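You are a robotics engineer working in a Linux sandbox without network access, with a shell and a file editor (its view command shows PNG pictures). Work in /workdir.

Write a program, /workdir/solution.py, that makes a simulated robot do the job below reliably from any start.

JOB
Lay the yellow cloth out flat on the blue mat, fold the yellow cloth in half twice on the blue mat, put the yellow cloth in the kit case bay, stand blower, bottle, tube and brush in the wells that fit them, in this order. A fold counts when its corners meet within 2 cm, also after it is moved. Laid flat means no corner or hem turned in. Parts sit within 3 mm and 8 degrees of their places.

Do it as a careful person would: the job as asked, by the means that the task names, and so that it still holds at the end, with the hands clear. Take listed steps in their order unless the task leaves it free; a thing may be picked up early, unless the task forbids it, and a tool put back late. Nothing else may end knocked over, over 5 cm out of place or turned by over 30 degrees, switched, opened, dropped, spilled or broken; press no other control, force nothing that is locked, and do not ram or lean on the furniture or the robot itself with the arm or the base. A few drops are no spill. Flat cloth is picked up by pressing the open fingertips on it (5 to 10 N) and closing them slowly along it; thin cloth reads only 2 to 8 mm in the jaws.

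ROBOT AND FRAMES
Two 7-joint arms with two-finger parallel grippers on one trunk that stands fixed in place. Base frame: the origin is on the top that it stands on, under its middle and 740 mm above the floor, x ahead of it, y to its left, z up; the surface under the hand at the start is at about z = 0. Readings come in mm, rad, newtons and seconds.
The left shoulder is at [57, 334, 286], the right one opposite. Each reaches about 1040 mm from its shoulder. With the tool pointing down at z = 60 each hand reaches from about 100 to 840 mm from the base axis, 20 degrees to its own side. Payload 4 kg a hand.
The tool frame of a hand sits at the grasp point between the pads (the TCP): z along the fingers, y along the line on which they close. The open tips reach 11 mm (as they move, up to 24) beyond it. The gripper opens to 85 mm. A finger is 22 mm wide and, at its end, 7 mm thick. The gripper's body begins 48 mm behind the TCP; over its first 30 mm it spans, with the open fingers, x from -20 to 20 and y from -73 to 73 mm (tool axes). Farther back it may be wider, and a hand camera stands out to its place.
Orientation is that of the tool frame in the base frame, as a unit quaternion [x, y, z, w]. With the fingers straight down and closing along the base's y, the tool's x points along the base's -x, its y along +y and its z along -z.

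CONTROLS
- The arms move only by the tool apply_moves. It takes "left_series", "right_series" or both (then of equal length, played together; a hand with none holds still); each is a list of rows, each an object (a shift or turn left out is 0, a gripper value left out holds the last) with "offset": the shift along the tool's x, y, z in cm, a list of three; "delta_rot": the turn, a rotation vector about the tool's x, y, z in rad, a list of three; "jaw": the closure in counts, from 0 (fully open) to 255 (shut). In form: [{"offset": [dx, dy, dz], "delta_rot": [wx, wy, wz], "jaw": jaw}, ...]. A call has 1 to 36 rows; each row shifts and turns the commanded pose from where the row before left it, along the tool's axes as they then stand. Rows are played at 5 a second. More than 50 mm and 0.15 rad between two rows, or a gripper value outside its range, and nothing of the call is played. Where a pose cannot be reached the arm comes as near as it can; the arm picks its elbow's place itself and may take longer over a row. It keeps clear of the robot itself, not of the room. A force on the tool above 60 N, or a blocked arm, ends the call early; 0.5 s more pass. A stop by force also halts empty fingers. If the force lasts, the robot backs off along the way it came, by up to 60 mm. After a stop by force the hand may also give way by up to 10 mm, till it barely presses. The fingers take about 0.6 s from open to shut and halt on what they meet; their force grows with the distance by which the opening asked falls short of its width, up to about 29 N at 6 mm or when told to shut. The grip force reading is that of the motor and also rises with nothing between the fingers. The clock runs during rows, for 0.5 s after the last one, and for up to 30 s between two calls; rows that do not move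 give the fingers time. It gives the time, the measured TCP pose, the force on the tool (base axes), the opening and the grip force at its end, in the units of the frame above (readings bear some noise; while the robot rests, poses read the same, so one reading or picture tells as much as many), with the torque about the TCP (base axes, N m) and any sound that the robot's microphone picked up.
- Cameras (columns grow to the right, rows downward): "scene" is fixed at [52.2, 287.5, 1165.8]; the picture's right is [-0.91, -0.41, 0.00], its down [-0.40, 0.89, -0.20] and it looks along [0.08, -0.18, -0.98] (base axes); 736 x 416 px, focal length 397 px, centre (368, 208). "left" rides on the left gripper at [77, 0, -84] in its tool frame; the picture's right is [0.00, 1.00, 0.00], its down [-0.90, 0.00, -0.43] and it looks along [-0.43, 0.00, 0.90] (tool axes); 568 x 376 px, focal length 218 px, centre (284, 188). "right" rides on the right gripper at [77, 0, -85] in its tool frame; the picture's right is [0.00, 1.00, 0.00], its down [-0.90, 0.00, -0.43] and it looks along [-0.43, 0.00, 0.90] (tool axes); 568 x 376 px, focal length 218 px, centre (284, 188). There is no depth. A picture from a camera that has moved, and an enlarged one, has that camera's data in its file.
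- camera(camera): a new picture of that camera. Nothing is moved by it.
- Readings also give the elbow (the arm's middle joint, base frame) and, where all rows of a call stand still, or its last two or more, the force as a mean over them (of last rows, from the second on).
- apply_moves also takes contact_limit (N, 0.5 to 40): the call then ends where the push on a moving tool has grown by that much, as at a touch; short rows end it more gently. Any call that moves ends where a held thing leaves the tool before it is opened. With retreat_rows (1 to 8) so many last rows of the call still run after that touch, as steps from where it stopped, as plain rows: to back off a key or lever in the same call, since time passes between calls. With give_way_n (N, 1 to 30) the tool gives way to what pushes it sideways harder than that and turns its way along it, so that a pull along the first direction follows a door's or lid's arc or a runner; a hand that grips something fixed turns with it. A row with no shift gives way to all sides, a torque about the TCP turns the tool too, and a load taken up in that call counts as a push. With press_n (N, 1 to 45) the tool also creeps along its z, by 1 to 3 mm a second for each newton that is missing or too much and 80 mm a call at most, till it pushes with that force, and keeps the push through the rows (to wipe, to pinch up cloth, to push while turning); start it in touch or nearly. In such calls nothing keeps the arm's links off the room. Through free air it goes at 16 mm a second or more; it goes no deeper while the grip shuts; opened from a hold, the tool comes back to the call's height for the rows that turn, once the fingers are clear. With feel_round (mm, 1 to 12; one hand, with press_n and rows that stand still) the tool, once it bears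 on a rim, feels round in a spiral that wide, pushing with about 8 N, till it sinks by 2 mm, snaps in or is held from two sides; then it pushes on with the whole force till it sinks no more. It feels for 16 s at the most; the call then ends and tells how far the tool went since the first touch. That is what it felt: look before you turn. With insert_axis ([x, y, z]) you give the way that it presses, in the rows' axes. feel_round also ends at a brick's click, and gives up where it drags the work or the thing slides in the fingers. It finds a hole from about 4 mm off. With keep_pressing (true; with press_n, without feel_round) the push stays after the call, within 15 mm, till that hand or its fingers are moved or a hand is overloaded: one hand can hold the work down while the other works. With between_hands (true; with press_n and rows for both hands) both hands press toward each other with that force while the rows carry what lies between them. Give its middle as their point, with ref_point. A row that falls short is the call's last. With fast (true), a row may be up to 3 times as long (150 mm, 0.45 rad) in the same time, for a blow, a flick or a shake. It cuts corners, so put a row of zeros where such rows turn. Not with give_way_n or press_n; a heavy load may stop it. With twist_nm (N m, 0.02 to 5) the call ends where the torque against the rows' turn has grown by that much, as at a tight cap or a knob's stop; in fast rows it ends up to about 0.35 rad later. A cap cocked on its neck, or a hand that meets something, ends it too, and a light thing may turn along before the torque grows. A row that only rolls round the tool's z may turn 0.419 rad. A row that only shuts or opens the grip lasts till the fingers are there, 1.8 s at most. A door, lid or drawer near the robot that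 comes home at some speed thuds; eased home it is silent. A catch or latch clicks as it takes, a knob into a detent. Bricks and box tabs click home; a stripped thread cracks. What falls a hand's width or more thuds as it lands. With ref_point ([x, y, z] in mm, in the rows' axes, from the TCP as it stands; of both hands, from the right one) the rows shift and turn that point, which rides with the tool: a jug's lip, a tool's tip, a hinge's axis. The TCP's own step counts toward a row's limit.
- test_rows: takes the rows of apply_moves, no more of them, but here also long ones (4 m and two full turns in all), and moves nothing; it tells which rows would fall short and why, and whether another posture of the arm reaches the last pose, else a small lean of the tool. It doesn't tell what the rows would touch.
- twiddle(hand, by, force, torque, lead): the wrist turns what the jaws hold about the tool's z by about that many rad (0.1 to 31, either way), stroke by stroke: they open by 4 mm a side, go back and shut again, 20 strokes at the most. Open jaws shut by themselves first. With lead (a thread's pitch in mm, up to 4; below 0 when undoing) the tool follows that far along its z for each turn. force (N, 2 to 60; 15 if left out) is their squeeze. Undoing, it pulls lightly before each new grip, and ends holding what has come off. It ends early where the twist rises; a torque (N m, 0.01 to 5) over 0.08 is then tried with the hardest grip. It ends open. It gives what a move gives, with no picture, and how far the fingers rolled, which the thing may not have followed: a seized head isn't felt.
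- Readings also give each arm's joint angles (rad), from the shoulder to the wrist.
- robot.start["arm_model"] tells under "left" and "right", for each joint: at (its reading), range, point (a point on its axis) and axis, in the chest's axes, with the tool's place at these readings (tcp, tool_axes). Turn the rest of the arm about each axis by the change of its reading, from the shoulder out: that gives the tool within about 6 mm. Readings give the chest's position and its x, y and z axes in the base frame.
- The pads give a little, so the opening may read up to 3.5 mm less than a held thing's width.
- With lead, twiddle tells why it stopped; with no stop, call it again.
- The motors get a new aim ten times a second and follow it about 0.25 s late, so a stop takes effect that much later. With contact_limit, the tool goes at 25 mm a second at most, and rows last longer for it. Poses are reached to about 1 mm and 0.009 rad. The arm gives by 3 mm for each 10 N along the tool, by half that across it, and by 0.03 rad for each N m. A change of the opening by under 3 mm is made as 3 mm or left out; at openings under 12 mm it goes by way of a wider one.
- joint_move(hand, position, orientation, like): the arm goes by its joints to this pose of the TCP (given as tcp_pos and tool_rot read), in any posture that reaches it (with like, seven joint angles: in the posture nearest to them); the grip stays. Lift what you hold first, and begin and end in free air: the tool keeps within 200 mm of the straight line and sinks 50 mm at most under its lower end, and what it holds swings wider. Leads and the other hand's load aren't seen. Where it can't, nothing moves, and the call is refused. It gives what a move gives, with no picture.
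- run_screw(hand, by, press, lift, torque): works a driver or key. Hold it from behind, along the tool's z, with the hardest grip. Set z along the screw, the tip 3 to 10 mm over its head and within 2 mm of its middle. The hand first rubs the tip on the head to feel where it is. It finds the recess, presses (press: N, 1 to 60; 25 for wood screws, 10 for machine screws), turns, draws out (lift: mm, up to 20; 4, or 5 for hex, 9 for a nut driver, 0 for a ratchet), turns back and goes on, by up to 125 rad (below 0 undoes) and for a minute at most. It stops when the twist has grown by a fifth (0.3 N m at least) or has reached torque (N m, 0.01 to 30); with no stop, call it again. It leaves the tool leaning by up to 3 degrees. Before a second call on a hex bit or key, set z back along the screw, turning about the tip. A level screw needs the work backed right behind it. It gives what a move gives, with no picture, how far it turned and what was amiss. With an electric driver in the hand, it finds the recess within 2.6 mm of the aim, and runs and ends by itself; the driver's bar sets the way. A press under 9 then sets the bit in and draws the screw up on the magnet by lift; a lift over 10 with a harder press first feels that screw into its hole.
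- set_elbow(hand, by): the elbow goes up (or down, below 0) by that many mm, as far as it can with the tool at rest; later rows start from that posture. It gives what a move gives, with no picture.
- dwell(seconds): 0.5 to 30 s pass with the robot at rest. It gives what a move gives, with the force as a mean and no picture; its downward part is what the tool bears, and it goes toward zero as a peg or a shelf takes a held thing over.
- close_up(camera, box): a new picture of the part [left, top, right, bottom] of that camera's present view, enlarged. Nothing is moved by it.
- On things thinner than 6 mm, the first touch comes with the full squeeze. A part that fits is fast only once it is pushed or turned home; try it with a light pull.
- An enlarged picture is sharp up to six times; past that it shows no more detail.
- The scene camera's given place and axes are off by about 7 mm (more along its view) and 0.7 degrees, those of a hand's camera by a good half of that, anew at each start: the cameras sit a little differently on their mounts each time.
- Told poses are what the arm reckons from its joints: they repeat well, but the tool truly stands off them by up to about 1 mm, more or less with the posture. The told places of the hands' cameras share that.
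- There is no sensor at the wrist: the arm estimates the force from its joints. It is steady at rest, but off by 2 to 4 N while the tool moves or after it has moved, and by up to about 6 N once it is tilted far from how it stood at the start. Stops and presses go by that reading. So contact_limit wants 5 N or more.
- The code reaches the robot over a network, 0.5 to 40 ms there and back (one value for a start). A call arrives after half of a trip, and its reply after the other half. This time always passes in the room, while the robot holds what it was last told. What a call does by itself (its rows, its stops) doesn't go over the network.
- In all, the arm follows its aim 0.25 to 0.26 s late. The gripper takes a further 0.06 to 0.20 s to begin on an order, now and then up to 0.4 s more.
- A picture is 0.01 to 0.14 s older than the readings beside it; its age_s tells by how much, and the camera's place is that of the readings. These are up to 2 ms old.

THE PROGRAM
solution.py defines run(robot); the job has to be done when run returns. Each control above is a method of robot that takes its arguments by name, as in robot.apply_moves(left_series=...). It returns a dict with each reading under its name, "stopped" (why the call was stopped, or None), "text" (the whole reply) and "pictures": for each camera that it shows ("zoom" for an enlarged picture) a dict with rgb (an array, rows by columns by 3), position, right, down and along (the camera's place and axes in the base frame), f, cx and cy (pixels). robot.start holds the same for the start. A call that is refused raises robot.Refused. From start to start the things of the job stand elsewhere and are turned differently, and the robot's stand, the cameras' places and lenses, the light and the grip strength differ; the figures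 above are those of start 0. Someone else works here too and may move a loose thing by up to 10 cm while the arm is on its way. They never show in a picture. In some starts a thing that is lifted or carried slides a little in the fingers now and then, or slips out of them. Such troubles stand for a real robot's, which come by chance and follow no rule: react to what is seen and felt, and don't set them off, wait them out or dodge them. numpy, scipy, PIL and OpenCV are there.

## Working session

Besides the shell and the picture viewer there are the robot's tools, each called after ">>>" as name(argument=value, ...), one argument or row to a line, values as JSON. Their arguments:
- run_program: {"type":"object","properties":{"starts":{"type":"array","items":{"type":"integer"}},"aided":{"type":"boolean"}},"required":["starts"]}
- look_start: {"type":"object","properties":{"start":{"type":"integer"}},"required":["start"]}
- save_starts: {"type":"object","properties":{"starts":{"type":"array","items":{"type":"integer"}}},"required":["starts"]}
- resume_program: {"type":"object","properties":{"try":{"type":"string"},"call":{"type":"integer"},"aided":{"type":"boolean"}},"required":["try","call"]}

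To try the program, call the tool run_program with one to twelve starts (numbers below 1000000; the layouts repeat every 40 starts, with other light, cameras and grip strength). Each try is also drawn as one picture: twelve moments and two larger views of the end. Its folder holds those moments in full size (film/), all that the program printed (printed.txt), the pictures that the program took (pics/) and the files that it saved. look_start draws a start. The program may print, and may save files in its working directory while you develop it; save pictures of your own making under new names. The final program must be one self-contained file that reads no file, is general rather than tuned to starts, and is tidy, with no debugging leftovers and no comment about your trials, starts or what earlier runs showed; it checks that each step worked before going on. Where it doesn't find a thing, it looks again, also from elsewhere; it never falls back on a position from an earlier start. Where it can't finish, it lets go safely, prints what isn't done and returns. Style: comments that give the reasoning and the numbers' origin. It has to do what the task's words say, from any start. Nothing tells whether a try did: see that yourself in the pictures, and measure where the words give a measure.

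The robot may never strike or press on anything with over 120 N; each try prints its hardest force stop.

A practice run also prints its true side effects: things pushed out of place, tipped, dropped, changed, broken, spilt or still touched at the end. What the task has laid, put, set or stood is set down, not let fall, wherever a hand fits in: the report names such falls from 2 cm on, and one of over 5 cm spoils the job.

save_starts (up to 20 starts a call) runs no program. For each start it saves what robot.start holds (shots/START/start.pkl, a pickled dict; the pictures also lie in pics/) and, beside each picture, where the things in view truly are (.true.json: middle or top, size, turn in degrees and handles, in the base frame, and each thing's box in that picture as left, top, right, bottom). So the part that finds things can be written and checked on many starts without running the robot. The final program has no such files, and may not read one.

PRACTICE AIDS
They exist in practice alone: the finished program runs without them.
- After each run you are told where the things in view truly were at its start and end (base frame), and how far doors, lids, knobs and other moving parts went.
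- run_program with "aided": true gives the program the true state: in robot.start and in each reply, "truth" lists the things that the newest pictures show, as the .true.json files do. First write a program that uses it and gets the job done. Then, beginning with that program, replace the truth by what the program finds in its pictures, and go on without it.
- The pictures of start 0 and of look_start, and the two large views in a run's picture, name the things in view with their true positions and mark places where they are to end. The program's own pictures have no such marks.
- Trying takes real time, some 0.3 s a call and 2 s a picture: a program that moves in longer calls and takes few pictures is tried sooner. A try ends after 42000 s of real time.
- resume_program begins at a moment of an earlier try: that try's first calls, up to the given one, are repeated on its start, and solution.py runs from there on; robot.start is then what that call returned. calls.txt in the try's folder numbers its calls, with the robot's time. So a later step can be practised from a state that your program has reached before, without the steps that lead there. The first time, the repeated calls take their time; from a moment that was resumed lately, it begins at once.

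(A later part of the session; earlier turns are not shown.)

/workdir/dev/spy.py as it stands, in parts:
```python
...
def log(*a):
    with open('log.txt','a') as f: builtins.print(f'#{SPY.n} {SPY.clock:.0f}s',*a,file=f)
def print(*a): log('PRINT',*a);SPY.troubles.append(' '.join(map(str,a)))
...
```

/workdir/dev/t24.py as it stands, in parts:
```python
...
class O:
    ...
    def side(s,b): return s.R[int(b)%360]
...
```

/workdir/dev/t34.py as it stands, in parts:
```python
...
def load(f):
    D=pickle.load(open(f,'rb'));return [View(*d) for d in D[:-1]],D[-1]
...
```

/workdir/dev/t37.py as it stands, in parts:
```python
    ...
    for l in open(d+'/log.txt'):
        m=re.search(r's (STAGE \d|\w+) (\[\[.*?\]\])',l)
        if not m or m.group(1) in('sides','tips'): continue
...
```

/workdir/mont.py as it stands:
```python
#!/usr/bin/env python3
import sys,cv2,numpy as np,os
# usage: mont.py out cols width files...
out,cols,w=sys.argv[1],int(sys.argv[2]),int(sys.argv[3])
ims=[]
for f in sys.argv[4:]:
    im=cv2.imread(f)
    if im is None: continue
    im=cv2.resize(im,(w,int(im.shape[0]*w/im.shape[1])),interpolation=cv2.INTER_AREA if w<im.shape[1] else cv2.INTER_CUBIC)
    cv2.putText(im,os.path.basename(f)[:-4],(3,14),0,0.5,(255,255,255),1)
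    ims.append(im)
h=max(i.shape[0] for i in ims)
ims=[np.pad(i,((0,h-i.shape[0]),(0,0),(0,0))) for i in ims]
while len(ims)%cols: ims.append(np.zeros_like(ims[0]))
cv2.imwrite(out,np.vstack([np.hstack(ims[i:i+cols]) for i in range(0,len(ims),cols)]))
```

>>> run_program(
  starts=[20,60,100,140,0,40,80,66,16,17,23,15],
  aided=true,
)

```text
start 20: the program ran to its end; ended at 415 s after 280 calls; force stops 0; side effects: none; picture: runs/059_start20/film.png
truly, at the start (base frame, mm): yellow cloth middle [283.0, 7.0, 20.0], its own corners [[276.0, -119.0, 11.0], [251.0, -23.0, 7.0], [356.0, 127.0, 3.0], [249.0, -24.0, 64.0]], 21% lying open; blue mat top [235.0, 60.0, 0.0], turned 90.0 degrees; kit case bay top [377.0, 360.0, 4.0], turned 90.0 degrees; air blower middle [337.0, -204.0, 58.0], turned 3.0 degrees; lens fluid bottle middle [212.0, -262.0, 40.0], turned -123.0 degrees; swab tube middle [339.0, -299.0, 40.0], turned -65.0 degrees; lens brush middle [266.0, -268.0, 37.0], turned 57.0 degrees; kit case middle [345.0, 360.0, 14.0], turned 90.0 degrees
truly, at the end (base frame, mm): yellow cloth middle [317.0, 48.0, 12.0], its own corners [[373.0, 0.0, 4.0], [409.0, -1.0, 1.0], [293.0, -23.0, 1.0], [253.0, -8.0, 9.0]], 25% lying open; blue mat top [235.0, 60.0, 0.0], turned 90.0 degrees; kit case bay top [377.0, 360.0, 4.0], turned 90.0 degrees; air blower middle [416.0, -276.0, 58.0], turned 3.0 degrees; lens fluid bottle middle [212.0, -262.0, 40.0], turned -123.0 degrees; swab tube middle [339.0, -299.0, 40.0], turned -65.0 degrees; lens brush middle [266.0, -268.0, 37.0], turned 57.0 degrees; kit case middle [345.0, 360.0, 14.0], turned 90.0 degrees
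truly, parts that move: brown shipping box lid flap turns from 90 (shut) to 0 (open) degrees: 0 at the start, 0 to 0 on the way, 0 at the end; brown shipping box lid turns from 90 (shut) to 0 (open) degrees: 0 at the start, 0 to 0 on the way, 0 at the end; brown shipping box right lid wing turns from 90 (shut) to 0 (open) degrees: 0 at the start, 0 to 0 on the way, 0 at the end; brown shipping box left lid wing turns from 90 (shut) to 0 (open) degrees: 0 at the start, 0 to 0 on the way, 0 at the end
stop 415s stages 0000120 troubles 1

start 60: the program ran to its end; ended at 312 s after 202 calls; force stops 0; side effects: none; picture: runs/059_start60/film.png
truly, at the start (base frame, mm): yellow cloth middle [283.0, 7.0, 20.0], its own corners [[276.0, -119.0, 11.0], [251.0, -23.0, 7.0], [356.0, 127.0, 3.0], [249.0, -24.0, 64.0]], 21% lying open; blue mat top [235.0, 60.0, 0.0], turned 90.0 degrees; kit case bay top [377.0, 360.0, 4.0], turned 90.0 degrees; air blower middle [337.0, -204.0, 58.0], turned 3.0 degrees; lens fluid bottle middle [212.0, -262.0, 40.0], turned -123.0 degrees; swab tube middle [339.0, -299.0, 40.0], turned -65.0 degrees; lens brush middle [266.0, -268.0, 37.0], turned 57.0 degrees; kit case middle [345.0, 360.0, 14.0], turned 90.0 degrees
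truly, at the end (base frame, mm): yellow cloth middle [346.0, 98.0, 4.0], its own corners [[207.0, -56.0, 1.0], [187.0, 178.0, 3.0], [430.0, 97.0, 1.0], [497.0, -33.0, 1.0]], 76% lying open; blue mat top [235.0, 60.0, 0.0], turned 90.0 degrees; kit case bay top [377.0, 360.0, 4.0], turned 90.0 degrees; air blower middle [416.0, -277.0, 58.0], turned 3.0 degrees; lens fluid bottle middle [212.0, -262.0, 40.0], turned -123.0 degrees; swab tube middle [339.0, -299.0, 40.0], turned -65.0 degrees; lens brush middle [266.0, -268.0, 37.0], turned 57.0 degrees; kit case middle [345.0, 360.0, 14.0], turned 90.0 degrees
truly, parts that move: brown shipping box lid flap turns from 90 (shut) to 0 (open) degrees: 0 at the start, 0 to 0 on the way, 0 at the end; brown shipping box lid turns from 90 (shut) to 0 (open) degrees: 0 at the start, 0 to 0 on the way, 0 at the end; brown shipping box right lid wing turns from 90 (shut) to 0 (open) degrees: 0 at the start, 0 to 0 on the way, 0 at the end; brown shipping box left lid wing turns from 90 (shut) to 0 (open) degrees: 0 at the start, 0 to 0 on the way, 0 at the end
stop 312s stages 0000 troubles 0

start 100: the program ran to its end; ended at 300 s after 196 calls; force stops 0; side effects: none; picture: runs/059_start100/film.png
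truly, at the start (base frame, mm): yellow cloth middle [283.0, 7.0, 20.0], its own corners [[276.0, -119.0, 11.0], [251.0, -23.0, 7.0], [356.0, 127.0, 3.0], [249.0, -24.0, 64.0]], 21% lying open; blue mat top [235.0, 60.0, 0.0], turned 90.0 degrees; kit case bay top [377.0, 360.0, 4.0], turned 90.0 degrees; air blower middle [337.0, -204.0, 58.0], turned 3.0 degrees; lens fluid bottle middle [212.0, -262.0, 40.0], turned -123.0 degrees; swab tube middle [339.0, -299.0, 40.0], turned -65.0 degrees; lens brush middle [266.0, -268.0, 37.0], turned 57.0 degrees; kit case middle [345.0, 360.0, 14.0], turned 90.0 degrees
truly, at the end (base frame, mm): yellow cloth middle [278.0, 12.0, 4.0], its own corners [[315.0, -89.0, 9.0], [340.0, -182.0, 7.0], [432.0, 114.0, 1.0], [232.0, 208.0, 2.0]], 65% lying open; blue mat top [235.0, 60.0, 0.0], turned 90.0 degrees; kit case bay top [377.0, 360.0, 4.0], turned 90.0 degrees; air blower middle [417.0, -277.0, 58.0], turned 3.0 degrees; lens fluid bottle middle [212.0, -262.0, 40.0], turned -123.0 degrees; swab tube middle [339.0, -299.0, 40.0], turned -65.0 degrees; lens brush middle [266.0, -268.0, 37.0], turned 57.0 degrees; kit case middle [345.0, 360.0, 14.0], turned 90.0 degrees
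truly, parts that move: brown shipping box lid flap turns from 90 (shut) to 0 (open) degrees: 0 at the start, 0 to 0 on the way, 0 at the end; brown shipping box lid turns from 90 (shut) to 0 (open) degrees: 0 at the start, 0 to 0 on the way, 0 at the end; brown shipping box right lid wing turns from 90 (shut) to 0 (open) degrees: 0 at the start, 0 to 0 on the way, 0 at the end; brown shipping box left lid wing turns from 90 (shut) to 0 (open) degrees: 0 at the start, 0 to 0 on the way, 0 at the end
stop 300s stages 0000 troubles 1

start 140: the program ran to its end; ended at 386 s after 239 calls; force stops 0; side effects: none; picture: runs/059_start140/film.png
truly, at the start (base frame, mm): yellow cloth middle [283.0, 7.0, 20.0], its own corners [[276.0, -119.0, 11.0], [251.0, -23.0, 7.0], [356.0, 127.0, 3.0], [249.0, -24.0, 64.0]], 21% lying open; blue mat top [235.0, 60.0, 0.0], turned 90.0 degrees; kit case bay top [377.0, 360.0, 4.0], turned 90.0 degrees; air blower middle [337.0, -204.0, 58.0], turned 3.0 degrees; lens fluid bottle middle [212.0, -262.0, 40.0], turned -123.0 degrees; swab tube middle [339.0, -299.0, 40.0], turned -65.0 degrees; lens brush middle [266.0, -268.0, 37.0], turned 57.0 degrees; kit case middle [345.0, 360.0, 14.0], turned 90.0 degrees
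truly, at the end (base frame, mm): yellow cloth middle [295.0, 15.0, 5.0], its own corners [[244.0, -88.0, 5.0], [328.0, -138.0, 1.0], [487.0, 81.0, 13.0], [207.0, 199.0, 10.0]], 74% lying open; blue mat top [235.0, 60.0, 0.0], turned 90.0 degrees; kit case bay top [377.0, 360.0, 4.0], turned 90.0 degrees; air blower middle [416.0, -277.0, 58.0], turned 3.0 degrees; lens fluid bottle middle [212.0, -262.0, 40.0], turned -123.0 degrees; swab tube middle [339.0, -299.0, 40.0], turned -65.0 degrees; lens brush middle [266.0, -268.0, 37.0], turned 57.0 degrees; kit case middle [345.0, 360.0, 14.0], turned 90.0 degrees
truly, parts that move: brown shipping box lid flap turns from 90 (shut) to 0 (open) degrees: 0 at the start, 0 to 0 on the way, 0 at the end; brown shipping box lid turns from 90 (shut) to 0 (open) degrees: 0 at the start, 0 to 0 on the way, 0 at the end; brown shipping box right lid wing turns from 90 (shut) to 0 (open) degrees: 0 at the start, 0 to 0 on the way, 0 at the end; brown shipping box left lid wing turns from 90 (shut) to 0 (open) degrees: 0 at the start, 0 to 0 on the way, 0 at the end
stop 386s stages 0000 troubles 0

start 0: the program ran to its end; ended at 331 s after 242 calls; force stops 0; side effects: none; picture: runs/059_start0/film.png
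truly, at the start (base frame, mm): yellow cloth middle [319.0, 46.0, 21.0], its own corners [[385.0, -47.0, 1.0], [312.0, 16.0, 10.0], [334.0, 154.0, 1.0], [312.0, -10.0, 38.0]], 19% lying open; blue mat top [235.0, 60.0, 0.0], turned 90.0 degrees; kit case bay top [377.0, 360.0, 4.0], turned 90.0 degrees; air blower middle [400.0, -134.0, 58.0], turned 28.0 degrees; lens fluid bottle middle [97.0, -131.0, 40.0], turned -44.0 degrees; swab tube middle [237.0, -161.0, 40.0], turned 1.0 degrees; lens brush middle [224.0, -102.0, 37.0], turned 115.0 degrees; kit case middle [345.0, 360.0, 14.0], turned 90.0 degrees
truly, at the end (base frame, mm): yellow cloth middle [296.0, -7.0, 2.0], its own corners [[139.0, 148.0, 1.0], [442.0, 151.0, 2.0], [457.0, -157.0, 2.0], [214.0, -126.0, 1.0]], 95% lying open; blue mat top [235.0, 60.0, 0.0], turned 90.0 degrees; kit case bay top [377.0, 360.0, 4.0], turned 90.0 degrees; air blower middle [400.0, -277.0, 58.0], turned 27.0 degrees; lens fluid bottle middle [479.0, -278.0, 40.0], turned -105.0 degrees; swab tube middle [302.0, -277.0, 40.0], turned 1.0 degrees; lens brush middle [335.0, -325.0, 37.0], turned 115.0 degrees; kit case middle [345.0, 360.0, 14.0], turned 90.0 degrees
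truly, parts that move: brown shipping box lid flap turns from 90 (shut) to 0 (open) degrees: 0 at the start, 0 to 0 on the way, 0 at the end; brown shipping box lid turns from 90 (shut) to 0 (open) degrees: 0 at the start, 0 to 0 on the way, 0 at the end; brown shipping box right lid wing turns from 90 (shut) to 0 (open) degrees: 0 at the start, 0 to 0 on the way, 0 at the end; brown shipping box left lid wing turns from 90 (shut) to 0 (open) degrees: 0 at the start, 0 to 0 on the way, 0 at the end
stop 331s stages 000000 troubles 0

start 40: the program ran to its end; ended at 219 s after 214 calls; force stops 0; side effects: none; picture: runs/059_start40/film.png
truly, at the start (base frame, mm): yellow cloth middle [319.0, 46.0, 21.0], its own corners [[385.0, -47.0, 1.0], [312.0, 16.0, 10.0], [334.0, 154.0, 1.0], [312.0, -10.0, 38.0]], 19% lying open; blue mat top [235.0, 60.0, 0.0], turned 90.0 degrees; kit case bay top [377.0, 360.0, 4.0], turned 90.0 degrees; air blower middle [400.0, -134.0, 58.0], turned 28.0 degrees; lens fluid bottle middle [97.0, -131.0, 40.0], turned -44.0 degrees; swab tube middle [237.0, -161.0, 40.0], turned 1.0 degrees; lens brush middle [224.0, -102.0, 37.0], turned 115.0 degrees; kit case middle [345.0, 360.0, 14.0], turned 90.0 degrees
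truly, at the end (base frame, mm): yellow cloth middle [319.0, 46.0, 21.0], its own corners [[385.0, -47.0, 1.0], [312.0, 16.0, 10.0], [334.0, 154.0, 1.0], [312.0, -10.0, 38.0]], 19% lying open; blue mat top [235.0, 60.0, 0.0], turned 90.0 degrees; kit case bay top [377.0, 360.0, 4.0], turned 90.0 degrees; air blower middle [399.0, -278.0, 58.0], turned 27.0 degrees; lens fluid bottle middle [480.0, -261.0, 40.0], turned -74.0 degrees; swab tube middle [304.0, -277.0, 40.0], turned 1.0 degrees; lens brush middle [363.0, -208.0, 8.0], turned 170.0 degrees
truly, parts that move: brown shipping box lid flap turns from 90 (shut) to 0 (open) degrees: 0 at the start, 0 to 0 on the way, 0 at the end; brown shipping box lid turns from 90 (shut) to 0 (open) degrees: 0 at the start, 0 to 0 on the way, 0 at the end; brown shipping box right lid wing turns from 90 (shut) to 0 (open) degrees: 0 at the start, 0 to 0 on the way, 0 at the end; brown shipping box left lid wing turns from 90 (shut) to 0 (open) degrees: 0 at the start, 0 to 0 on the way, 0 at the end
Trouble("the mat couldn't be cleared for the cloth") 218s stages  troubles 6

start 80: the program ran to its end; ended at 325 s after 224 calls; force stops 0; side effects: none; picture: runs/059_start80/film.png
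truly, at the start (base frame, mm): yellow cloth middle [319.0, 46.0, 21.0], its own corners [[385.0, -47.0, 1.0], [312.0, 16.0, 10.0], [334.0, 154.0, 1.0], [312.0, -10.0, 38.0]], 19% lying open; blue mat top [235.0, 60.0, 0.0], turned 90.0 degrees; kit case bay top [377.0, 360.0, 4.0], turned 90.0 degrees; air blower middle [400.0, -134.0, 58.0], turned 28.0 degrees; lens fluid bottle middle [97.0, -131.0, 40.0], turned -44.0 degrees; swab tube middle [237.0, -161.0, 40.0], turned 1.0 degrees; lens brush middle [224.0, -102.0, 37.0], turned 115.0 degrees; kit case middle [345.0, 360.0, 14.0], turned 90.0 degrees
truly, at the end (base frame, mm): yellow cloth middle [400.0, -6.0, 2.0], its own corners [[558.0, -80.0, -3.0], [551.0, -77.0, 0.0], [243.0, -73.0, 8.0], [250.0, -77.0, 5.0]], 50% lying open; blue mat top [235.0, 60.0, 0.0], turned 90.0 degrees; kit case bay top [377.0, 360.0, 4.0], turned 90.0 degrees; air blower middle [400.0, -277.0, 58.0], turned 27.0 degrees; lens fluid bottle middle [483.0, -263.0, 40.0], turned -70.0 degrees; swab tube middle [304.0, -276.0, 40.0], turned 1.0 degrees; lens brush middle [336.0, -324.0, 37.0], turned 112.0 degrees; kit case middle [345.0, 360.0, 14.0], turned 90.0 degrees
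truly, parts that move: brown shipping box lid flap turns from 90 (shut) to 0 (open) degrees: 0 at the start, 0 to 0 on the way, 0 at the end; brown shipping box lid turns from 90 (shut) to 0 (open) degrees: 0 at the start, 0 to 0 on the way, 0 at the end; brown shipping box right lid wing turns from 90 (shut) to 0 (open) degrees: 0 at the start, 0 to 0 on the way, 0 at the end; brown shipping box left lid wing turns from 90 (shut) to 0 (open) degrees: 0 at the start, 0 to 0 on the way, 0 at the end
stop 324s stages 00010 troubles 0

start 66: the program ran to its end; ended at 424 s after 292 calls; force stops 0; side effects: none; picture: runs/059_start66/film.png
truly, at the start (base frame, mm): yellow cloth middle [216.0, 67.0, 19.0], its own corners [[256.0, -53.0, 2.0], [205.0, 16.0, 10.0], [239.0, 218.0, 1.0], [156.0, 17.0, 1.0]], 26% lying open; kit case bay top [377.0, 360.0, 4.0], turned 90.0 degrees; air blower middle [145.0, -74.0, 58.0], turned 93.0 degrees; lens fluid bottle middle [437.0, -289.0, 40.0], turned -2.0 degrees; swab tube middle [402.0, -96.0, 40.0], turned 62.0 degrees; lens brush middle [404.0, -241.0, 37.0], turned 123.0 degrees; kit case middle [345.0, 360.0, 14.0], turned 90.0 degrees
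truly, at the end (base frame, mm): yellow cloth middle [276.0, 35.0, 4.0], its own corners [[287.0, -88.0, 1.0], [192.0, 183.0, 14.0], [442.0, 153.0, 5.0], [355.0, -146.0, 10.0]], 67% lying open; blue mat top [235.0, 60.0, 0.0], turned 90.0 degrees; kit case bay top [377.0, 360.0, 4.0], turned 90.0 degrees; air blower middle [255.0, -278.0, 58.0], turned 152.0 degrees; lens fluid bottle middle [437.0, -289.0, 40.0], turned -2.0 degrees; swab tube middle [335.0, -277.0, 40.0], turned 62.0 degrees; lens brush middle [404.0, -241.0, 37.0], turned 123.0 degrees; kit case middle [345.0, 360.0, 14.0], turned 90.0 degrees
truly, parts that move: brown shipping box lid flap turns from 90 (shut) to 0 (open) degrees: 0 at the start, 0 to 0 on the way, 0 at the end; brown shipping box lid turns from 90 (shut) to 0 (open) degrees: 0 at the start, 0 to 0 on the way, 0 at the end; brown shipping box right lid wing turns from 90 (shut) to 0 (open) degrees: 0 at the start, 0 to 0 on the way, 0 at the end; brown shipping box left lid wing turns from 90 (shut) to 0 (open) degrees: 0 at the start, 0 to 0 on the way, 0 at the end
stop 424s stages 0000 troubles 3

start 16: the program ran to its end; ended at 152 s after 180 calls; force stops 0; side effects: none; picture: runs/059_start16/film.png
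truly, at the start (base frame, mm): yellow cloth middle [251.0, -16.0, 21.0], its own corners [[243.0, -154.0, 3.0], [222.0, -57.0, 10.0], [270.0, 33.0, 6.0], [230.0, -71.0, 47.0]], 19% lying open; blue mat top [235.0, 60.0, 0.0], turned 90.0 degrees; kit case bay top [377.0, 360.0, 4.0], turned 90.0 degrees; air blower middle [405.0, -76.0, 58.0], turned -61.0 degrees; lens fluid bottle middle [302.0, -304.0, 40.0], turned 122.0 degrees; swab tube middle [462.0, -177.0, 40.0], turned 152.0 degrees; lens brush middle [226.0, -180.0, 37.0], turned 61.0 degrees; kit case middle [345.0, 360.0, 14.0], turned 90.0 degrees
truly, at the end (base frame, mm): yellow cloth middle [251.0, -16.0, 21.0], its own corners [[243.0, -155.0, 2.0], [222.0, -57.0, 10.0], [270.0, 32.0, 6.0], [230.0, -71.0, 47.0]], 19% lying open; blue mat top [235.0, 60.0, 0.0], turned 90.0 degrees; kit case bay top [377.0, 360.0, 4.0], turned 90.0 degrees; air blower middle [400.0, -277.0, 58.0], turned -61.0 degrees; lens fluid bottle middle [302.0, -304.0, 40.0], turned 122.0 degrees; swab tube middle [480.0, -277.0, 40.0], turned -178.0 degrees; lens brush middle [382.0, -213.0, 8.0], turned 5.0 degrees
truly, parts that move: brown shipping box lid flap turns from 90 (shut) to 0 (open) degrees: 0 at the start, 0 to 0 on the way, 0 at the end; brown shipping box lid turns from 90 (shut) to 0 (open) degrees: 0 at the start, 0 to 0 on the way, 0 at the end; brown shipping box right lid wing turns from 90 (shut) to 0 (open) degrees: 0 at the start, 0 to 0 on the way, 0 at the end; brown shipping box left lid wing turns from 90 (shut) to 0 (open) degrees: 0 at the start, 0 to 0 on the way, 0 at the end
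Trouble("the mat couldn't be cleared for the cloth") 151s stages  troubles 7

start 17: the program ran to its end; ended at 302 s after 202 calls; force stops 0; side effects: none; picture: runs/059_start17/film.png
truly, at the start (base frame, mm): yellow cloth middle [261.0, 60.0, 16.0], its own corners [[258.0, -71.0, 1.0], [232.0, 14.0, 1.0], [305.0, 204.0, 1.0], [233.0, 49.0, 35.0]], 22% lying open; blue mat top [235.0, 60.0, 0.0], turned 90.0 degrees; kit case bay top [377.0, 360.0, 4.0], turned 90.0 degrees; air blower middle [470.0, -317.0, 58.0], turned -32.0 degrees; lens fluid bottle middle [387.0, -142.0, 40.0], turned -68.0 degrees; swab tube middle [456.0, -153.0, 40.0], turned -164.0 degrees; lens brush middle [312.0, -110.0, 37.0], turned 101.0 degrees; kit case middle [345.0, 360.0, 14.0], turned 90.0 degrees
truly, at the end (base frame, mm): yellow cloth middle [284.0, 5.0, 3.0], its own corners [[222.0, 170.0, 38.0], [339.0, -54.0, 1.0], [301.0, -206.0, 1.0], [466.0, 49.0, 2.0]], 67% lying open; blue mat top [235.0, 60.0, 0.0], turned 90.0 degrees; kit case bay top [377.0, 360.0, 4.0], turned 90.0 degrees; air blower middle [470.0, -317.0, 58.0], turned -32.0 degrees; lens fluid bottle middle [321.0, -276.0, 40.0], turned -68.0 degrees; swab tube middle [400.0, -275.0, 40.0], turned -164.0 degrees; lens brush middle [369.0, -324.0, 37.0], turned 101.0 degrees; kit case middle [345.0, 360.0, 14.0], turned 90.0 degrees
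truly, parts that move: brown shipping box lid flap turns from 90 (shut) to 0 (open) degrees: 0 at the start, 0 to 0 on the way, 0 at the end; brown shipping box lid turns from 90 (shut) to 0 (open) degrees: 0 at the start, 0 to 0 on the way, 0 at the end; brown shipping box right lid wing turns from 90 (shut) to 0 (open) degrees: 0 at the start, 0 to 0 on the way, 0 at the end; brown shipping box left lid wing turns from 90 (shut) to 0 (open) degrees: 0 at the start, 0 to 0 on the way, 0 at the end
stop 302s stages 000 troubles 0

start 23: the program ran to its end; ended at 321 s after 206 calls; force stops 0; side effects: none; picture: runs/059_start23/film.png
truly, at the start (base frame, mm): yellow cloth middle [217.0, 57.0, 21.0], its own corners [[218.0, -89.0, 1.0], [191.0, 26.0, 3.0], [254.0, 118.0, 15.0], [225.0, 1.0, 54.0]], 21% lying open; blue mat top [235.0, 60.0, 0.0], turned 90.0 degrees; kit case bay top [377.0, 360.0, 4.0], turned 90.0 degrees; air blower middle [329.0, -312.0, 58.0], turned -164.0 degrees; lens fluid bottle middle [451.0, -257.0, 40.0], turned -70.0 degrees; swab tube middle [206.0, -109.0, 40.0], turned 105.0 degrees; lens brush middle [369.0, -95.0, 37.0], turned 95.0 degrees; kit case middle [345.0, 360.0, 14.0], turned 90.0 degrees
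truly, at the end (base frame, mm): yellow cloth middle [377.0, 86.0, 4.0], its own corners [[347.0, 158.0, 4.0], [546.0, 93.0, 7.0], [526.0, -9.0, 2.0], [219.0, -26.0, 5.0]], 56% lying open; blue mat top [235.0, 60.0, 0.0], turned 90.0 degrees; kit case bay top [377.0, 360.0, 4.0], turned 90.0 degrees; air blower middle [329.0, -312.0, 58.0], turned -164.0 degrees; lens fluid bottle middle [451.0, -257.0, 40.0], turned -70.0 degrees; swab tube middle [257.0, -277.0, 40.0], turned 105.0 degrees; lens brush middle [384.0, -260.0, 37.0], turned 155.0 degrees; kit case middle [345.0, 360.0, 14.0], turned 90.0 degrees
truly, parts that move: brown shipping box lid flap turns from 90 (shut) to 0 (open) degrees: 0 at the start, 0 to 0 on the way, 0 at the end; brown shipping box lid turns from 90 (shut) to 0 (open) degrees: 0 at the start, 0 to 0 on the way, 0 at the end; brown shipping box right lid wing turns from 90 (shut) to 0 (open) degrees: 0 at the start, 0 to 0 on the way, 0 at the end; brown shipping box left lid wing turns from 90 (shut) to 0 (open) degrees: 0 at the start, 0 to 0 on the way, 0 at the end
stop 321s stages 00100 troubles 0

start 15: the program ran to its end; ended at 407 s after 261 calls; force stops 0; side effects: none; picture: runs/059_start15/film.png
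truly, at the start (base frame, mm): yellow cloth middle [261.0, 12.0, 18.0], its own corners [[320.0, -97.0, 1.0], [251.0, -15.0, 4.0], [283.0, 103.0, 1.0], [332.0, 10.0, 26.0]], 21% lying open; blue mat top [235.0, 10.0, 0.0], turned 90.0 degrees; kit case bay top [377.0, 310.0, 4.0], turned 90.0 degrees; air blower middle [366.0, -163.0, 58.0], turned -156.0 degrees; lens fluid bottle middle [155.0, -372.0, 40.0], turned -91.0 degrees; swab tube middle [341.0, -233.0, 40.0], turned -153.0 degrees; lens brush middle [176.0, -283.0, 37.0], turned 96.0 degrees; kit case middle [345.0, 310.0, 14.0], turned 90.0 degrees
truly, at the end (base frame, mm): yellow cloth middle [319.0, 16.0, 3.0], its own corners [[219.0, 69.0, 32.0], [446.0, 168.0, 1.0], [484.0, -125.0, 6.0], [188.0, -139.0, 2.0]], 83% lying open; blue mat top [235.0, 10.0, 0.0], turned 90.0 degrees; kit case bay top [377.0, 310.0, 4.0], turned 90.0 degrees; air blower middle [384.0, -328.0, 58.0], turned -156.0 degrees; lens fluid bottle middle [155.0, -372.0, 40.0], turned -91.0 degrees; swab tube middle [479.0, -326.0, 40.0], turned -153.0 degrees; lens brush middle [288.0, -329.0, 37.0], turned 126.0 degrees; kit case middle [345.0, 310.0, 14.0], turned 90.0 degrees
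truly, parts that move: brown shipping box lid flap turns from 90 (shut) to 0 (open) degrees: 0 at the start, 0 to 0 on the way, 0 at the end; brown shipping box lid turns from 90 (shut) to 0 (open) degrees: 0 at the start, 0 to 0 on the way, 0 at the end; brown shipping box right lid wing turns from 90 (shut) to 0 (open) degrees: 0 at the start, 0 to 0 on the way, 0 at the end; brown shipping box left lid wing turns from 90 (shut) to 0 (open) degrees: 0 at the start, 0 to 0 on the way, 0 at the end
stop 407s stages 0000 troubles 1
```

```bash
cd /workdir; for s in 20 80 23; do echo == $s; ./fl 059_start$s 150; done
```

```text
== 20
#190 279s STAGE 1 [[199,-114,1],[195,191,1],[503,203,1],[499,-104,1]] t10 o0.96 
#196 289s pinch [2.0, 2.0]
#199 293s pre1 [[243,-40,47],[250,-38,52],[557,-18,47],[548,-22,55]] t204 o0.09 MISS1 13 [538,-29,191] [2.0, 2.0]
#201 298s post [[244,-41,47],[250,-40,52],[557,-19,46],[548,-24,55]] t204 o0.09 MISS1 14 [538,-29,191] [2.0, 2.0]
#203 304s laid [[246,-81,1],[247,-76,1],[559,-75,-8],[553,-74,-1]] t21 o0.48 MISS1 9 [538,63,2] [2.0, 2.0]
#216 315s sides [[146,154],[311,308]] 9.1 0 0.488 25
#216 315s STAGE 2 [[246,-80,1],[248,-77,1],[560,-74,-8],[554,-73,-1]] t21 o0.49 MISS1 9
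#220 322s corner left [557,75]
#221 322s corner right [558,-79]
#224 322s ready [[246,-80,1],[248,-77,1],[560,-74,-8],[554,-73,-1]] t21 o0.49 MISS1 9 [526,62,76] [85.1, 85.1]
#226 328s shut [[282,-102,1],[280,-97,2],[550,-73,23],[560,-65,44]] t44 o0.46 MISS1 25 [542,64,7] [2.0, 2.6]
#230 335s pre1 [[572,-104,52],[576,-91,50],[594,-69,333],[594,-61,356]] t356 o0.05 MISS1 24 [593,65,314] [2.0, 2.6]
#232 339s post [[574,-105,52],[577,-93,50],[594,-69,333],[594,-60,357]] t357 o0.05 MISS1 26 [593,65,314] [2.0, 2.6]
#236 346s half [[475,-109,3],[477,-100,2],[289,-71,140],[290,-63,164]] t164 o0.33 MISS1 25 [288,65,121] [2.0, 2.6]
#237 346s corner left [505,47]
#238 346s corner right [480,-109]
#241 351s pre1 [[577,-106,51],[579,-95,49],[593,-69,333],[594,-61,356]] t356 o0.05 MISS1 24 [594,64,313] [2.0, 2.6]
#243 355s post [[578,-107,51],[579,-96,49],[594,-69,333],[594,-61,356]] t356 o0.05 MISS1 24 [594,64,313] [2.0, 2.6]
#247 361s half [[476,-108,3],[477,-100,2],[289,-70,140],[289,-62,163]] t163 o0.33 MISS1 24 [289,65,120] [2.0, 2.6]
#248 361s corner left [503,49]
#249 361s corner right [479,-108]
#252 366s pre1 [[578,-107,52],[578,-97,50],[593,-69,334],[594,-61,357]] t357 o0.05 MISS1 24 [594,64,314] [2.0, 2.6]
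#254 371s post [[579,-110,53],[579,-100,51],[594,-69,334],[594,-60,357]] t357 o0.05 MISS1 25 [594,66,312] [2.0, 2.6]
#258 377s half [[475,-113,3],[476,-106,3],[288,-70,141],[289,-62,164]] t164 o0.33 MISS1 24 [289,64,118] [2.0, 2.6]
#259 377s corner left [503,44]
#260 377s corner right [479,-113]
#260 377s T: the lower half didnt come to lie straight
#280 415s sides [[140,119],[245,151]] 30.2 3 0.243 -93
#280 415s STAGE 0 [[373,0,4],[409,-1,1],[293,-23,1],[253,-8,9]] t53 o0.25 MISS1 43
== 80
#198 277s STAGE 1 [[518,-114,1],[497,196,1],[198,180,1],[231,-125,1]] t15 o0.94 
#204 297s pinch [2.0, 2.0]
#207 302s pre2 [[558,-20,48],[547,-17,49],[244,-29,49],[254,-49,49]] t205 o0.11 MISS1 22 [539,-20,192] [2.0, 2.0]
#209 308s post [[558,-19,49],[547,-16,49],[245,-29,49],[254,-49,49]] t205 o0.11 MISS1 22 [539,-20,192] [2.0, 2.0]
#211 313s laid [[558,-80,-3],[552,-77,0],[243,-73,8],[250,-77,5]] t16 o0.49 MISS1 9 [539,64,3] [2.0, 2.0]
#224 324s sides [[152,152],[318,306]] 11.4 1 0.498 27
#224 324s STAGE 0 [[558,-80,-3],[551,-77,0],[243,-73,8],[250,-77,5]] t13 o0.5 MISS1 9
== 23
#158 230s STAGE 1 [[206,192,10],[498,178,3],[518,-123,3],[210,-117,1]] t12 o0.96 
#164 249s pinch [2.0, 2.0]
#167 253s pre0 [[248,-2,49],[541,-27,39],[567,-43,61],[260,-38,48]] t202 o0.1 MISS1 38 [538,-34,191] [2.0, 2.0]
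#169 259s post [[250,1,49],[542,-33,39],[564,-48,61],[259,-36,47]] t202 o0.1 MISS1 38 [538,-34,191] [2.0, 2.0]
#171 264s laid [[235,-73,1],[543,-89,-1],[566,-68,-1],[256,-78,8]] t14 o0.5 MISS1 31 [537,62,2] [2.0, 2.0]
#184 276s sides [[153,161],[326,314]] 17.7 1 0.522 36
#184 276s STAGE 0 [[236,-72,1],[544,-83,-1],[567,-61,-1],[257,-76,8]] t13 o0.52 MISS1 32
```

```bash
cd /workdir; for s in 40 16; do echo == $s; grep -vE "unwind|OFF" runs/059_start$s/log.txt | tail -32 | cut -c1-170; done
```

```text
== 40
#97 114s stands brush [-0.5,3.0] 0.06 err[-6.5,7.0,29.0]tilt90
#97 114s PRINT Trying again: the brush doesn't stand where it was set down
#111 119s locate {'blower': ('[400,-278,0]', True, 0.93, 'err[1.1,0.0,0.0]'), 'bottle': ('[480,-261,0]', True, 0.73, 'err[0.5,0.3,0.0]'), 'tube': ('[304,-277,0]', True, 0
#115 126s pick brush right -240 68 [2.3,-2.0,0.0] 0.92 err[0.2,0.8,0.0]tilt90
#117 131s grip 15.6 30.5
#122 143s hold 0.77 0.61 true err[0.1,-1.1,0.0]
#122 143s HOLD CHANGED [-23.0,2.5,2.5] 0.75 err[0.1,-4.7,7.0]
#126 150s stands brush [-4.9,-18.8] 0.55 err[0.1,-8.7,29.0]tilt90
#126 150s PRINT Trying again: the brush doesn't stand where it was set down
#142 164s locate {'blower': ('[400,-278,0]', True, 0.93, 'err[1.4,-0.2,0.0]'), 'bottle': ('[481,-260,0]', True, 0.73, 'err[0.8,0.7,0.0]'), 'tube': ('[304,-277,0]', True, 
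#146 172s pick brush right -275 68 [0.4,-0.2,0.0] 0.92 err[1.5,0.0,0.0]tilt90
#148 176s grip 16.1 32.6
#152 183s hold 0.75 0.61 true err[0.8,-0.1,-0.9]
#152 183s HOLD CHANGED [-24.0,-1.2,2.2] 0.73 err[0.6,-1.9,9.8]
#156 189s stands brush [-6.0,-19.8] 0.54 err[-1.0,-8.7,29.0]tilt90
#156 189s PRINT Trying again: the brush doesn't stand where it was set down
#172 204s locate {'blower': ('[400,-278,0]', True, 0.92, 'err[1.2,0.1,0.0]'), 'bottle': ('[480,-261,0]', True, 0.73, 'err[0.5,0.4,0.0]'), 'tube': ('[304,-277,0]', True, 0
#172 204s PRINT Trying again: no way was found to move the brush
#186 208s locate {'blower': ('[400,-278,0]', True, 0.93, 'err[1.2,-0.3,0.0]'), 'bottle': ('[481,-260,0]', True, 0.74, 'err[0.7,0.6,0.0]'), 'tube': ('[304,-277,0]', True, 
#186 208s PRINT Trying again: no way was found to move the brush
#200 213s locate {'blower': ('[400,-278,0]', True, 0.92, 'err[1.1,0.1,0.0]'), 'bottle': ('[480,-261,0]', True, 0.74, 'err[0.4,0.4,0.0]'), 'tube': ('[304,-277,0]', True, 0
#200 213s PRINT Trying again: no way was found to move the brush
#214 218s locate {'blower': ('[399,-278,0]', True, 0.92, 'err[0.5,-0.1,0.0]'), 'bottle': ('[481,-260,0]', True, 0.74, 'err[0.6,0.8,0.0]'), 'tube': ('[304,-277,0]', True, 
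#214 218s Traceback (most recent call last):
  File "solution.py", line 2464, in run
    try: f(r);end='ok'
  File "solution.py", line 2509, in run
    p.clear_mat(c.look())
  File "solution.py", line 2272, in clear_mat
    raise Trouble("the mat couldn't be cleared for the cloth")
<run_path>.Trouble: the mat couldn't be cleared for the cloth

== 16
#66 63s    ! ['stopped in row 8 (right hand): the held thing left the tool; the commanded pose is now the measured one']
#66 63s PRINT Trying again: a move ended early: stopped in row 8 (right hand): the held thing left the tool; the commanded pose is now the measured one
#66 63s PRINT While letting go: the brush isn't in the hand
#82 73s locate {'blower': ('[401,-278,0]', True, 0.94, 'err[0.7,-1.0,0.0]'), 'bottle': ('[303,-305,0]', True, 0.7, 'err[0.8,-1.1,0.0]'), 'tube': ('[462,-178,0]', True, 0.
#86 77s pick tube right -90 15 [-0.2,0.0,0.0] 0.88 err[0.1,-1.3,0.0]
#88 81s grip 22.4 24.1
#91 85s hold 0.77 0.83 true err[0.2,-0.5,-0.4]
#94 90s stands tube [0.5,-0.6] 0.86 err[0.5,-1.0,0.0]
#98 94s pick brush right -140 68 [3.0,2.4,0.0] 0.9 err[0.5,-0.9,0.0]tilt90
#100 99s grip 15.9 25.4
#104 111s hold 0.73 0.55 true err[-0.3,-0.5,-0.2]
#104 111s HOLD CHANGED [-31.8,16.0,0.2] 0.75 err[1.1,-8.6,-2.3]
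#108 118s stands brush [-2.0,0.0] 0.08 err[0.0,15.6,29.0]tilt90
#108 118s PRINT Trying again: the brush doesn't stand where it was set down
#124 132s locate {'blower': ('[401,-278,0]', True, 0.94, 'err[0.6,-0.8,0.0]'), 'bottle': ('[302,-305,0]', True, 0.71, 'err[0.4,-1.0,0.0]'), 'tube': ('[480,-278,0]', True,
#124 132s PRINT Trying again: no way was found to move the brush
#138 137s locate {'blower': ('[401,-277,0]', True, 0.94, 'err[0.5,-0.4,0.0]'), 'bottle': ('[302,-305,0]', True, 0.7, 'err[0.2,-0.8,0.0]'), 'tube': ('[480,-278,0]', True, 
#138 137s PRINT Trying again: no way was found to move the brush
#152 142s locate {'blower': ('[401,-278,0]', True, 0.94, 'err[0.8,-0.7,0.0]'), 'bottle': ('[303,-305,0]', True, 0.71, 'err[0.6,-1.1,0.0]'), 'tube': ('[480,-278,0]', True,
#152 142s PRINT Trying again: no way was found to move the brush
#166 146s locate {'blower': ('[401,-277,0]', True, 0.94, 'err[0.8,-0.4,0.0]'), 'bottle': ('[302,-305,0]', True, 0.7, 'err[0.5,-1.2,0.0]'), 'tube': ('[480,-278,0]', True, 
#166 146s PRINT Trying again: no way was found to move the brush
#180 151s locate {'blower': ('[401,-278,0]', True, 0.94, 'err[0.7,-0.6,0.0]'), 'bottle': ('[302,-305,0]', True, 0.7, 'err[0.2,-0.9,0.0]'), 'tube': ('[481,-278,0]', True, 
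#180 151s Traceback (most recent call last):
  File "solution.py", line 2464, in run
    try: f(r);end='ok'
  File "solution.py", line 2509, in run
    p.clear_mat(c.look())
  File "solution.py", line 2272, in clear_mat
    raise Trouble("the mat couldn't be cleared for the cloth")
<run_path>.Trouble: the mat couldn't be cleared for the cloth
```

```bash
cd /workdir; python3 -c "
import cv2
im=cv2.imread('runs/059_start20/side.png');print(im.shape);cv2.imwrite('pics/a.png',im[:528])"; ls runs/059_start20/pics | tail -40 | tr '\n' ' '; sed -n 218,232p runs/059_start20/calls.txt | cut -c1-140
```

```text
(1056, 800, 3)
271_scene.json 271_scene.png 273_scene.json 273_scene.png 275_left.json 275_left.png 276_right.json 276_right.png 277_scene.json 277_scene.png 278_zoom.json 278_zoom.png 279_zoom.json 279_zoom.png 282_scene.json 282_scene.png 284_scene.json 284_scene.png 286_left.json 286_left.png 287_right.json 287_right.png 288_scene.json 288_scene.png 289_zoom.json 289_zoom.png 290_zoom.json 290_zoom.png 301_left.json 301_left.png 302_right.json 302_right.png 306_zoom.json 306_zoom.png 307_zoom.json 307_zoom.png 310_zoom.json 310_zoom.png 311_zoom.json 311_zoom.png 218 322.0 s apply_moves
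219 322.0 s test_rows
220 322.0 s close_up
221 322.1 s close_up
222 322.1 s camera
223 322.1 s camera
224 322.2 s camera
225 327.9 s apply_moves
226 328.0 s camera
227 331.5 s apply_moves
228 333.4 s apply_moves
229 334.9 s apply_moves
230 335.0 s camera
231 339.1 s apply_moves
232 339.2 s camera
```

View /workdir/pics/a.png

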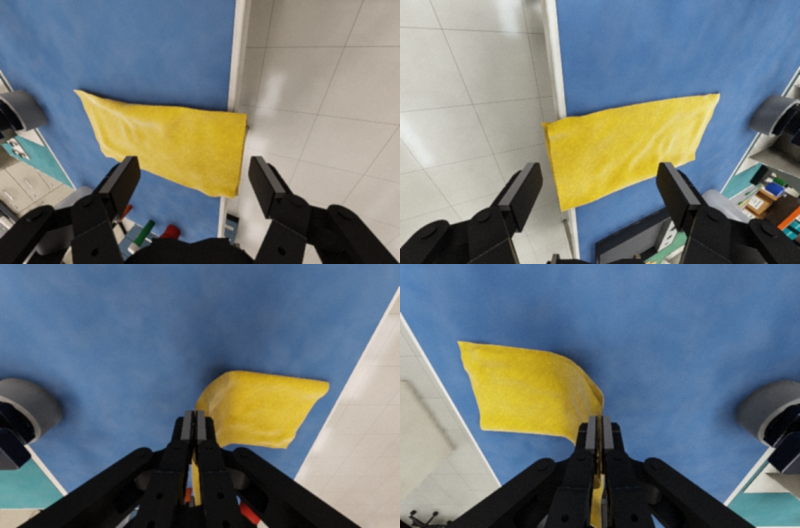

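```bash
cd /workdir; cat > dev/t38.py <<'E'
import re,glob,sys,json,numpy as np
from scipy.spatial.distance import pdist
for r in sys.argv[1:]:
  for d in sorted(glob.glob(f'/workdir/runs/{r}_*')):
    out=[];on=False
    for l in open(d+'/log.txt'):
        m=re.search(r's (STAGE \d|\w+) (\[\[.*?\]\])',l)
        if not m or m.group(1) in('sides','tips'): continue
        C=np.array(json.loads(m.group(2)),float);tag=m.group(1)
        if C.shape!=(4,3): continue
        s=pdist(C).max()
        if s<70 and (on or tag=='landed'):
            on=True;out.append(f'{tag[:2]+tag[-1]}:{s:.0f}'+(str(np.ptp(C,axis=0).astype(int).tolist()).replace(' ','') if tag in('STAGE 3','STAGE 4','STAGE 0','shut') else ''))
        if on and (tag in('STAGE 0','STAGE 4') or s>=70): print(d[-11:],*out);out=[];on=False
    if out: print(d[-11:],*out)
E
python3 dev/t38.py 054 055 056 057 058 | cut -c1-190
```

```text
054_start11 lad:33 fre:10 pud:10 unr:11 sht:10[2,8,9] hag:10 lad:10 std:11
055_start11 lad:34 ST3:19[8,18,11] pud:18 rey:18 ST3:18[7,18,11] pud:18 rey:18
056_start14 lad:42 ST3:25[23,5,9] pud:24 rey:24 sht:32[17,8,27] lad:31 ST4:25[24,8,13]
056_start15 lad:43 ST3:17[12,11,9] pud:18 rey:18 sht:23[7,14,20] lad:22 ST4:20[17,11,12]
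056_start18 lad:41 ST3:20[13,10,12] pud:20 rey:20 sht:24[8,7,21] lad:24 ST4:17[13,8,8]
056_start19 lad:46 ST3:28[19,20,13] pud:28 rey:28 sht:26[5,25,11] lad:25 ST4:22[13,21,12]
056_start20 lad:35 ST3:17[14,8,13] pud:18 rey:18 sht:27[9,12,24] lad:26 ST4:16[12,11,11]
056_start21 lad:31 ST3:13[13,8,5] pud:13 rey:13 sht:22[10,11,19] lad:22 ST4:14[11,6,10]
056_start24 lad:43 ST0:40[36,30,5]
/058_start0 lad:39 red:31 ST0:31[11,28,13]
058_start16 lad:41 red:41 ST0:41[12,41,7]
058_start18 lad:59 red:55 ST0:55[28,47,2]
058_start19 lad:39 red:20 ST3:20[6,17,9] pud:22 rey:22 sht:19[1,19,6] lad:20 ST4:19[4,18,8]
058_start20 lad:41 red:35 ST0:35[15,32,15]
058_start40 lad:40 red:22 ST3:22[8,14,21] pud:24 rey:24 sht:20[5,17,10] lad:20 ST4:21[11,17,16]
```

```bash
cd /workdir; cat > dev/t39.py <<'E'
import re,glob,sys,json,numpy as np
R=[]
for d in sorted(glob.glob('/workdir/runs/0[45]*_start*')):
    try: L=open(d+'/log.txt').read()
    except: continue
    for m in re.finditer(r's STAGE 1 (\[\[.*?\]\]) top (\d+) open ([\d.]+)',L):
        C=np.array(json.loads(m.group(1)),float)[:,:2]
        s=np.linalg.norm(C-np.roll(C,1,0),axis=1);g=[np.linalg.norm(C[0]-C[2]),np.linalg.norm(C[1]-C[3])]
        R.append((float(m.group(3)),int(m.group(2)),*s,*g))
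R=np.array(sorted(set(R)))
print(len(R));print(np.round(R[::2],2).astype(object).tolist().__len__())
for r in R[::2]: print(r[0],int(r[1]),r[2:6].round().astype(int),r[6:].round().astype(int))
E
python3 dev/t39.py; python3 -c "
import json;print([t for t in json.load(open('shots/0/pics/000_scene.true.json'))['things'] if 'cloth' in t['name']])" | cut -c1-600
```

```text
52
26
0.94 10 [305 310 298 304] [438 423]
0.94 11 [301 304 294 307] [441 411]
0.94 13 [307 295 313 310] [440 426]
0.94 14 [302 302 299 296] [430 418]
0.94 15 [301 303 302 312] [435 426]
0.94 16 [297 306 298 302] [436 415]
0.94 16 [303 294 308 308] [438 420]
0.94 24 [297 291 301 303] [431 412]
0.95 10 [304 308 300 308] [439 424]
0.95 12 [307 297 303 308] [446 412]
0.95 14 [296 297 294 305] [434 408]
0.95 17 [291 312 300 288] [436 405]
0.95 18 [295 302 298 296] [428 415]
0.96 10 [300 305 308 307] [439 424]
0.96 11 [300 310 306 308] [437 429]
0.96 11 [305 305 300 302] [440 417]
0.96 12 [308 298 308 296] [436 420]
0.96 12 [309 312 306 300] [441 427]
0.96 13 [309 300 315 289] [442 416]
0.96 15 [310 307 309 300] [429 438]
0.96 17 [305 304 302 303] [432 426]
0.97 12 [308 305 308 296] [440 421]
0.97 13 [308 306 312 311] [443 432]
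0.98 8 [304 309 313 311] [445 430]
0.98 11 [314 312 301 305] [436 435]
0.98 14 [309 306 298 313] [438 429]
[{'name': 'yellow cloth', 'centre': [319.0, 46.0, 21.0], 'corners': [[385.0, -47.0, 1.0], [334.0, 154.0, 1.0], [258.0, 116.0, 18.0], [311.0, -55.0, 9.0]], 'top_z': 65.0, 'own_corners': [[385.0, -47.0, 1.0], [312.0, 16.0, 10.0], [334.0, 154.0, 1.0], [312.0, -10.0, 38.0]], 'lies_open': 0.19, 'box': [303, 144, 342, 216]}]
```

```bash
cd /workdir; for s in 60 100 140 0 66 17 15; do echo == $s; grep -E "s (corner|tips|snatch|level|spread|pinch|PRINT|sweep|sides|   !|no reach)" runs/059_start$s/log.txt | sed -E 's/^#[0-9]+ //; s/sides .*\] [0-9.]+ ([0-9]) ([0-9.]+) .*/|| A\2/; s/corner \[.*\] \[([0-9]+),.*/corner\1/; s/tips .*/tips/; s/^[0-9]+s //; s/PRINT Trying again/T/; s/ faces / f/' | cut -c1-70 | tr '\n' ' ' | cut -c1-700; echo; done; python3 mont.py pics/a.png 6 260 $(for s in 60 100 140 0 66; do ls runs/059_start$s/o0[1-6].png | head -6; n=$(ls runs/059_start$s/o0[1-6].png | wc -l); for i in $(seq $n 5); do echo runs/059_start$s/o00.png; done; done)
```

```text
== 60
|| A0.182 corner27 pinch [2.0] tips snatch 275 3.4 82 [346,-21,222] -62 2.0 level 251 [2.0, 2.0] || A0.373 corner29 pinch [0.0] corner58 pinch [1.6] tips snatch 296 3.9 82 [353,-20,201] -70 0.0 snatch 330 6.4 77 [415,58,164] -62 1.6 level 309 [1.6, 1.6] || A0.509 spread 300 f-48 to 0 pinch [1.6, 1.2] spread 138 f38 to 0 pinch [2.0, 1.6] || A0.773 

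== 100
|| A0.183 corner46 pinch [0.0] corner32 pinch [0.4]    ! ['stopped in row 15 (left hand): the held thing left the tool; th T: a move ended early: stopped in row 15 (left hand): the held thing l || A0.15 corner32 pinch [3.6] tips snatch 337 5.9 64 [368,1,155] -62 2.0 level 314 [3.2, 2.0] || A0.438 spread 240 f50 to 0 pinch [2.4, 0.0] corner24 pinch [1.6] tips snatch 326 3.8 75 [383,-2,168] -62 2.0 level 303 [1.6, 2.0] || A0.669 

== 140
|| A0.181 corner46 pinch [1.6] tips snatch 219 4.4 93 [401,-7,287] -62 1.6 level 192 [1.6, 1.6] || A0.715 spread 311 f-86 to 180 pinch [0.0, 2.1] spread 237 f13 to 0 pinch [2.9, 1.6] spread 239 f13 to 0 pinch [2.9, 2.1] corner56 pinch [2.1] tips snatch 284 3.5 111 [353,-48,223] -62 2.1 level 258 [2.1, 2.1] || A0.623 spread 253 f59 to 0 pinch [2.9, 0.0] corner41 pinch [1.6] tips snatch 277 3.6 100 [368,-34,227] -70 2.1 level 251 [1.6, 2.1] || A0.763 

== 0
|| A0.165 corner39 pinch [1.5] tips snatch 273 2.9 62 [356,-1,220] -62 2.4 level 249 [1.5, 2.4] || A0.649 spread 313 f-4 to 0 pinch [1.5, 1.5] || A0.964 sweep right [216,-106] 29 || A0.974 spread 305 f90 to 180 pinch [1.5, 0.0] spread 266 f-175 to 180 pinch [1.5, 2.9] spread 301 f2 to 0 || A0.927 sweep right [156,164] 18 sweep left [202,-137] 18 || A0.966 

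== 66
   ! ['stopped in row 6 (right hand): the held thing left the tool; th T: a move ended early: stopped in row 6 (right hand): the held thing l    ! ['stopped in row 6 (left hand): the held thing left the tool; the T: a move ended early: stopped in row 6 (left hand): the held thing le    ! ['stopped in row 6 (left hand): the held thing left the tool; the T: a move ended early: stopped in row 6 (left hand): the held thing le || A0.262 corner24 pinch [0.0] corner47 pinch [1.7] tips snatch 269 4.7 56 [324,6,222] -62 1.7 level 248 [1.7, 1.7] || A0.537 spread 250 f178 to 180 spread 257 f-82 to 180 pinch [1.9, 1.9] || A0.876 spread 309 f-86 to 180 pinch [0.0, 1.9] spread 311 f-85 to 180 pinch [0.0, 

== 17
|| A0.199 corner65 pinch [3.2] tips snatch 285 4.3 35 [358,27,203] -70 1.9 level 263 [2.7, 1.9] || A0.435 spread 130 f-28 to 0 pinch [1.6, 0.0] spread 122 f76 to 0 pinch [1.6, 0.0] corner43 pinch [1.6] tips snatch 327 3.9 83 [361,-20,169] -62 1.9 level 303 [1.6, 1.9] || A0.689 

== 15
|| A0.195 corner31 pinch [1.9] tips snatch 285 1.7 54 [386,31,206] -62 1.9 level 263 [1.9, 1.9] || A0.489 corner39 pinch [1.6] tips snatch 322 4.5 67 [374,1,171] -62 1.9 level 299 [1.6, 1.9] || A0.739 spread 309 f-23 to 0 pinch [1.9, 0.0] spread 283 f66 to 0 pinch [2.9, 1.9] spread 160 f-117 to 180 pinch [1.9, 0.0] corner40 pinch [1.9] tips snatch 254 4.3 57 [383,23,238] -62 1.9 level 231 [1.6, 1.9] PRINT The arm keeps its posture: it found no way there; nothing moved || A0.854 
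```

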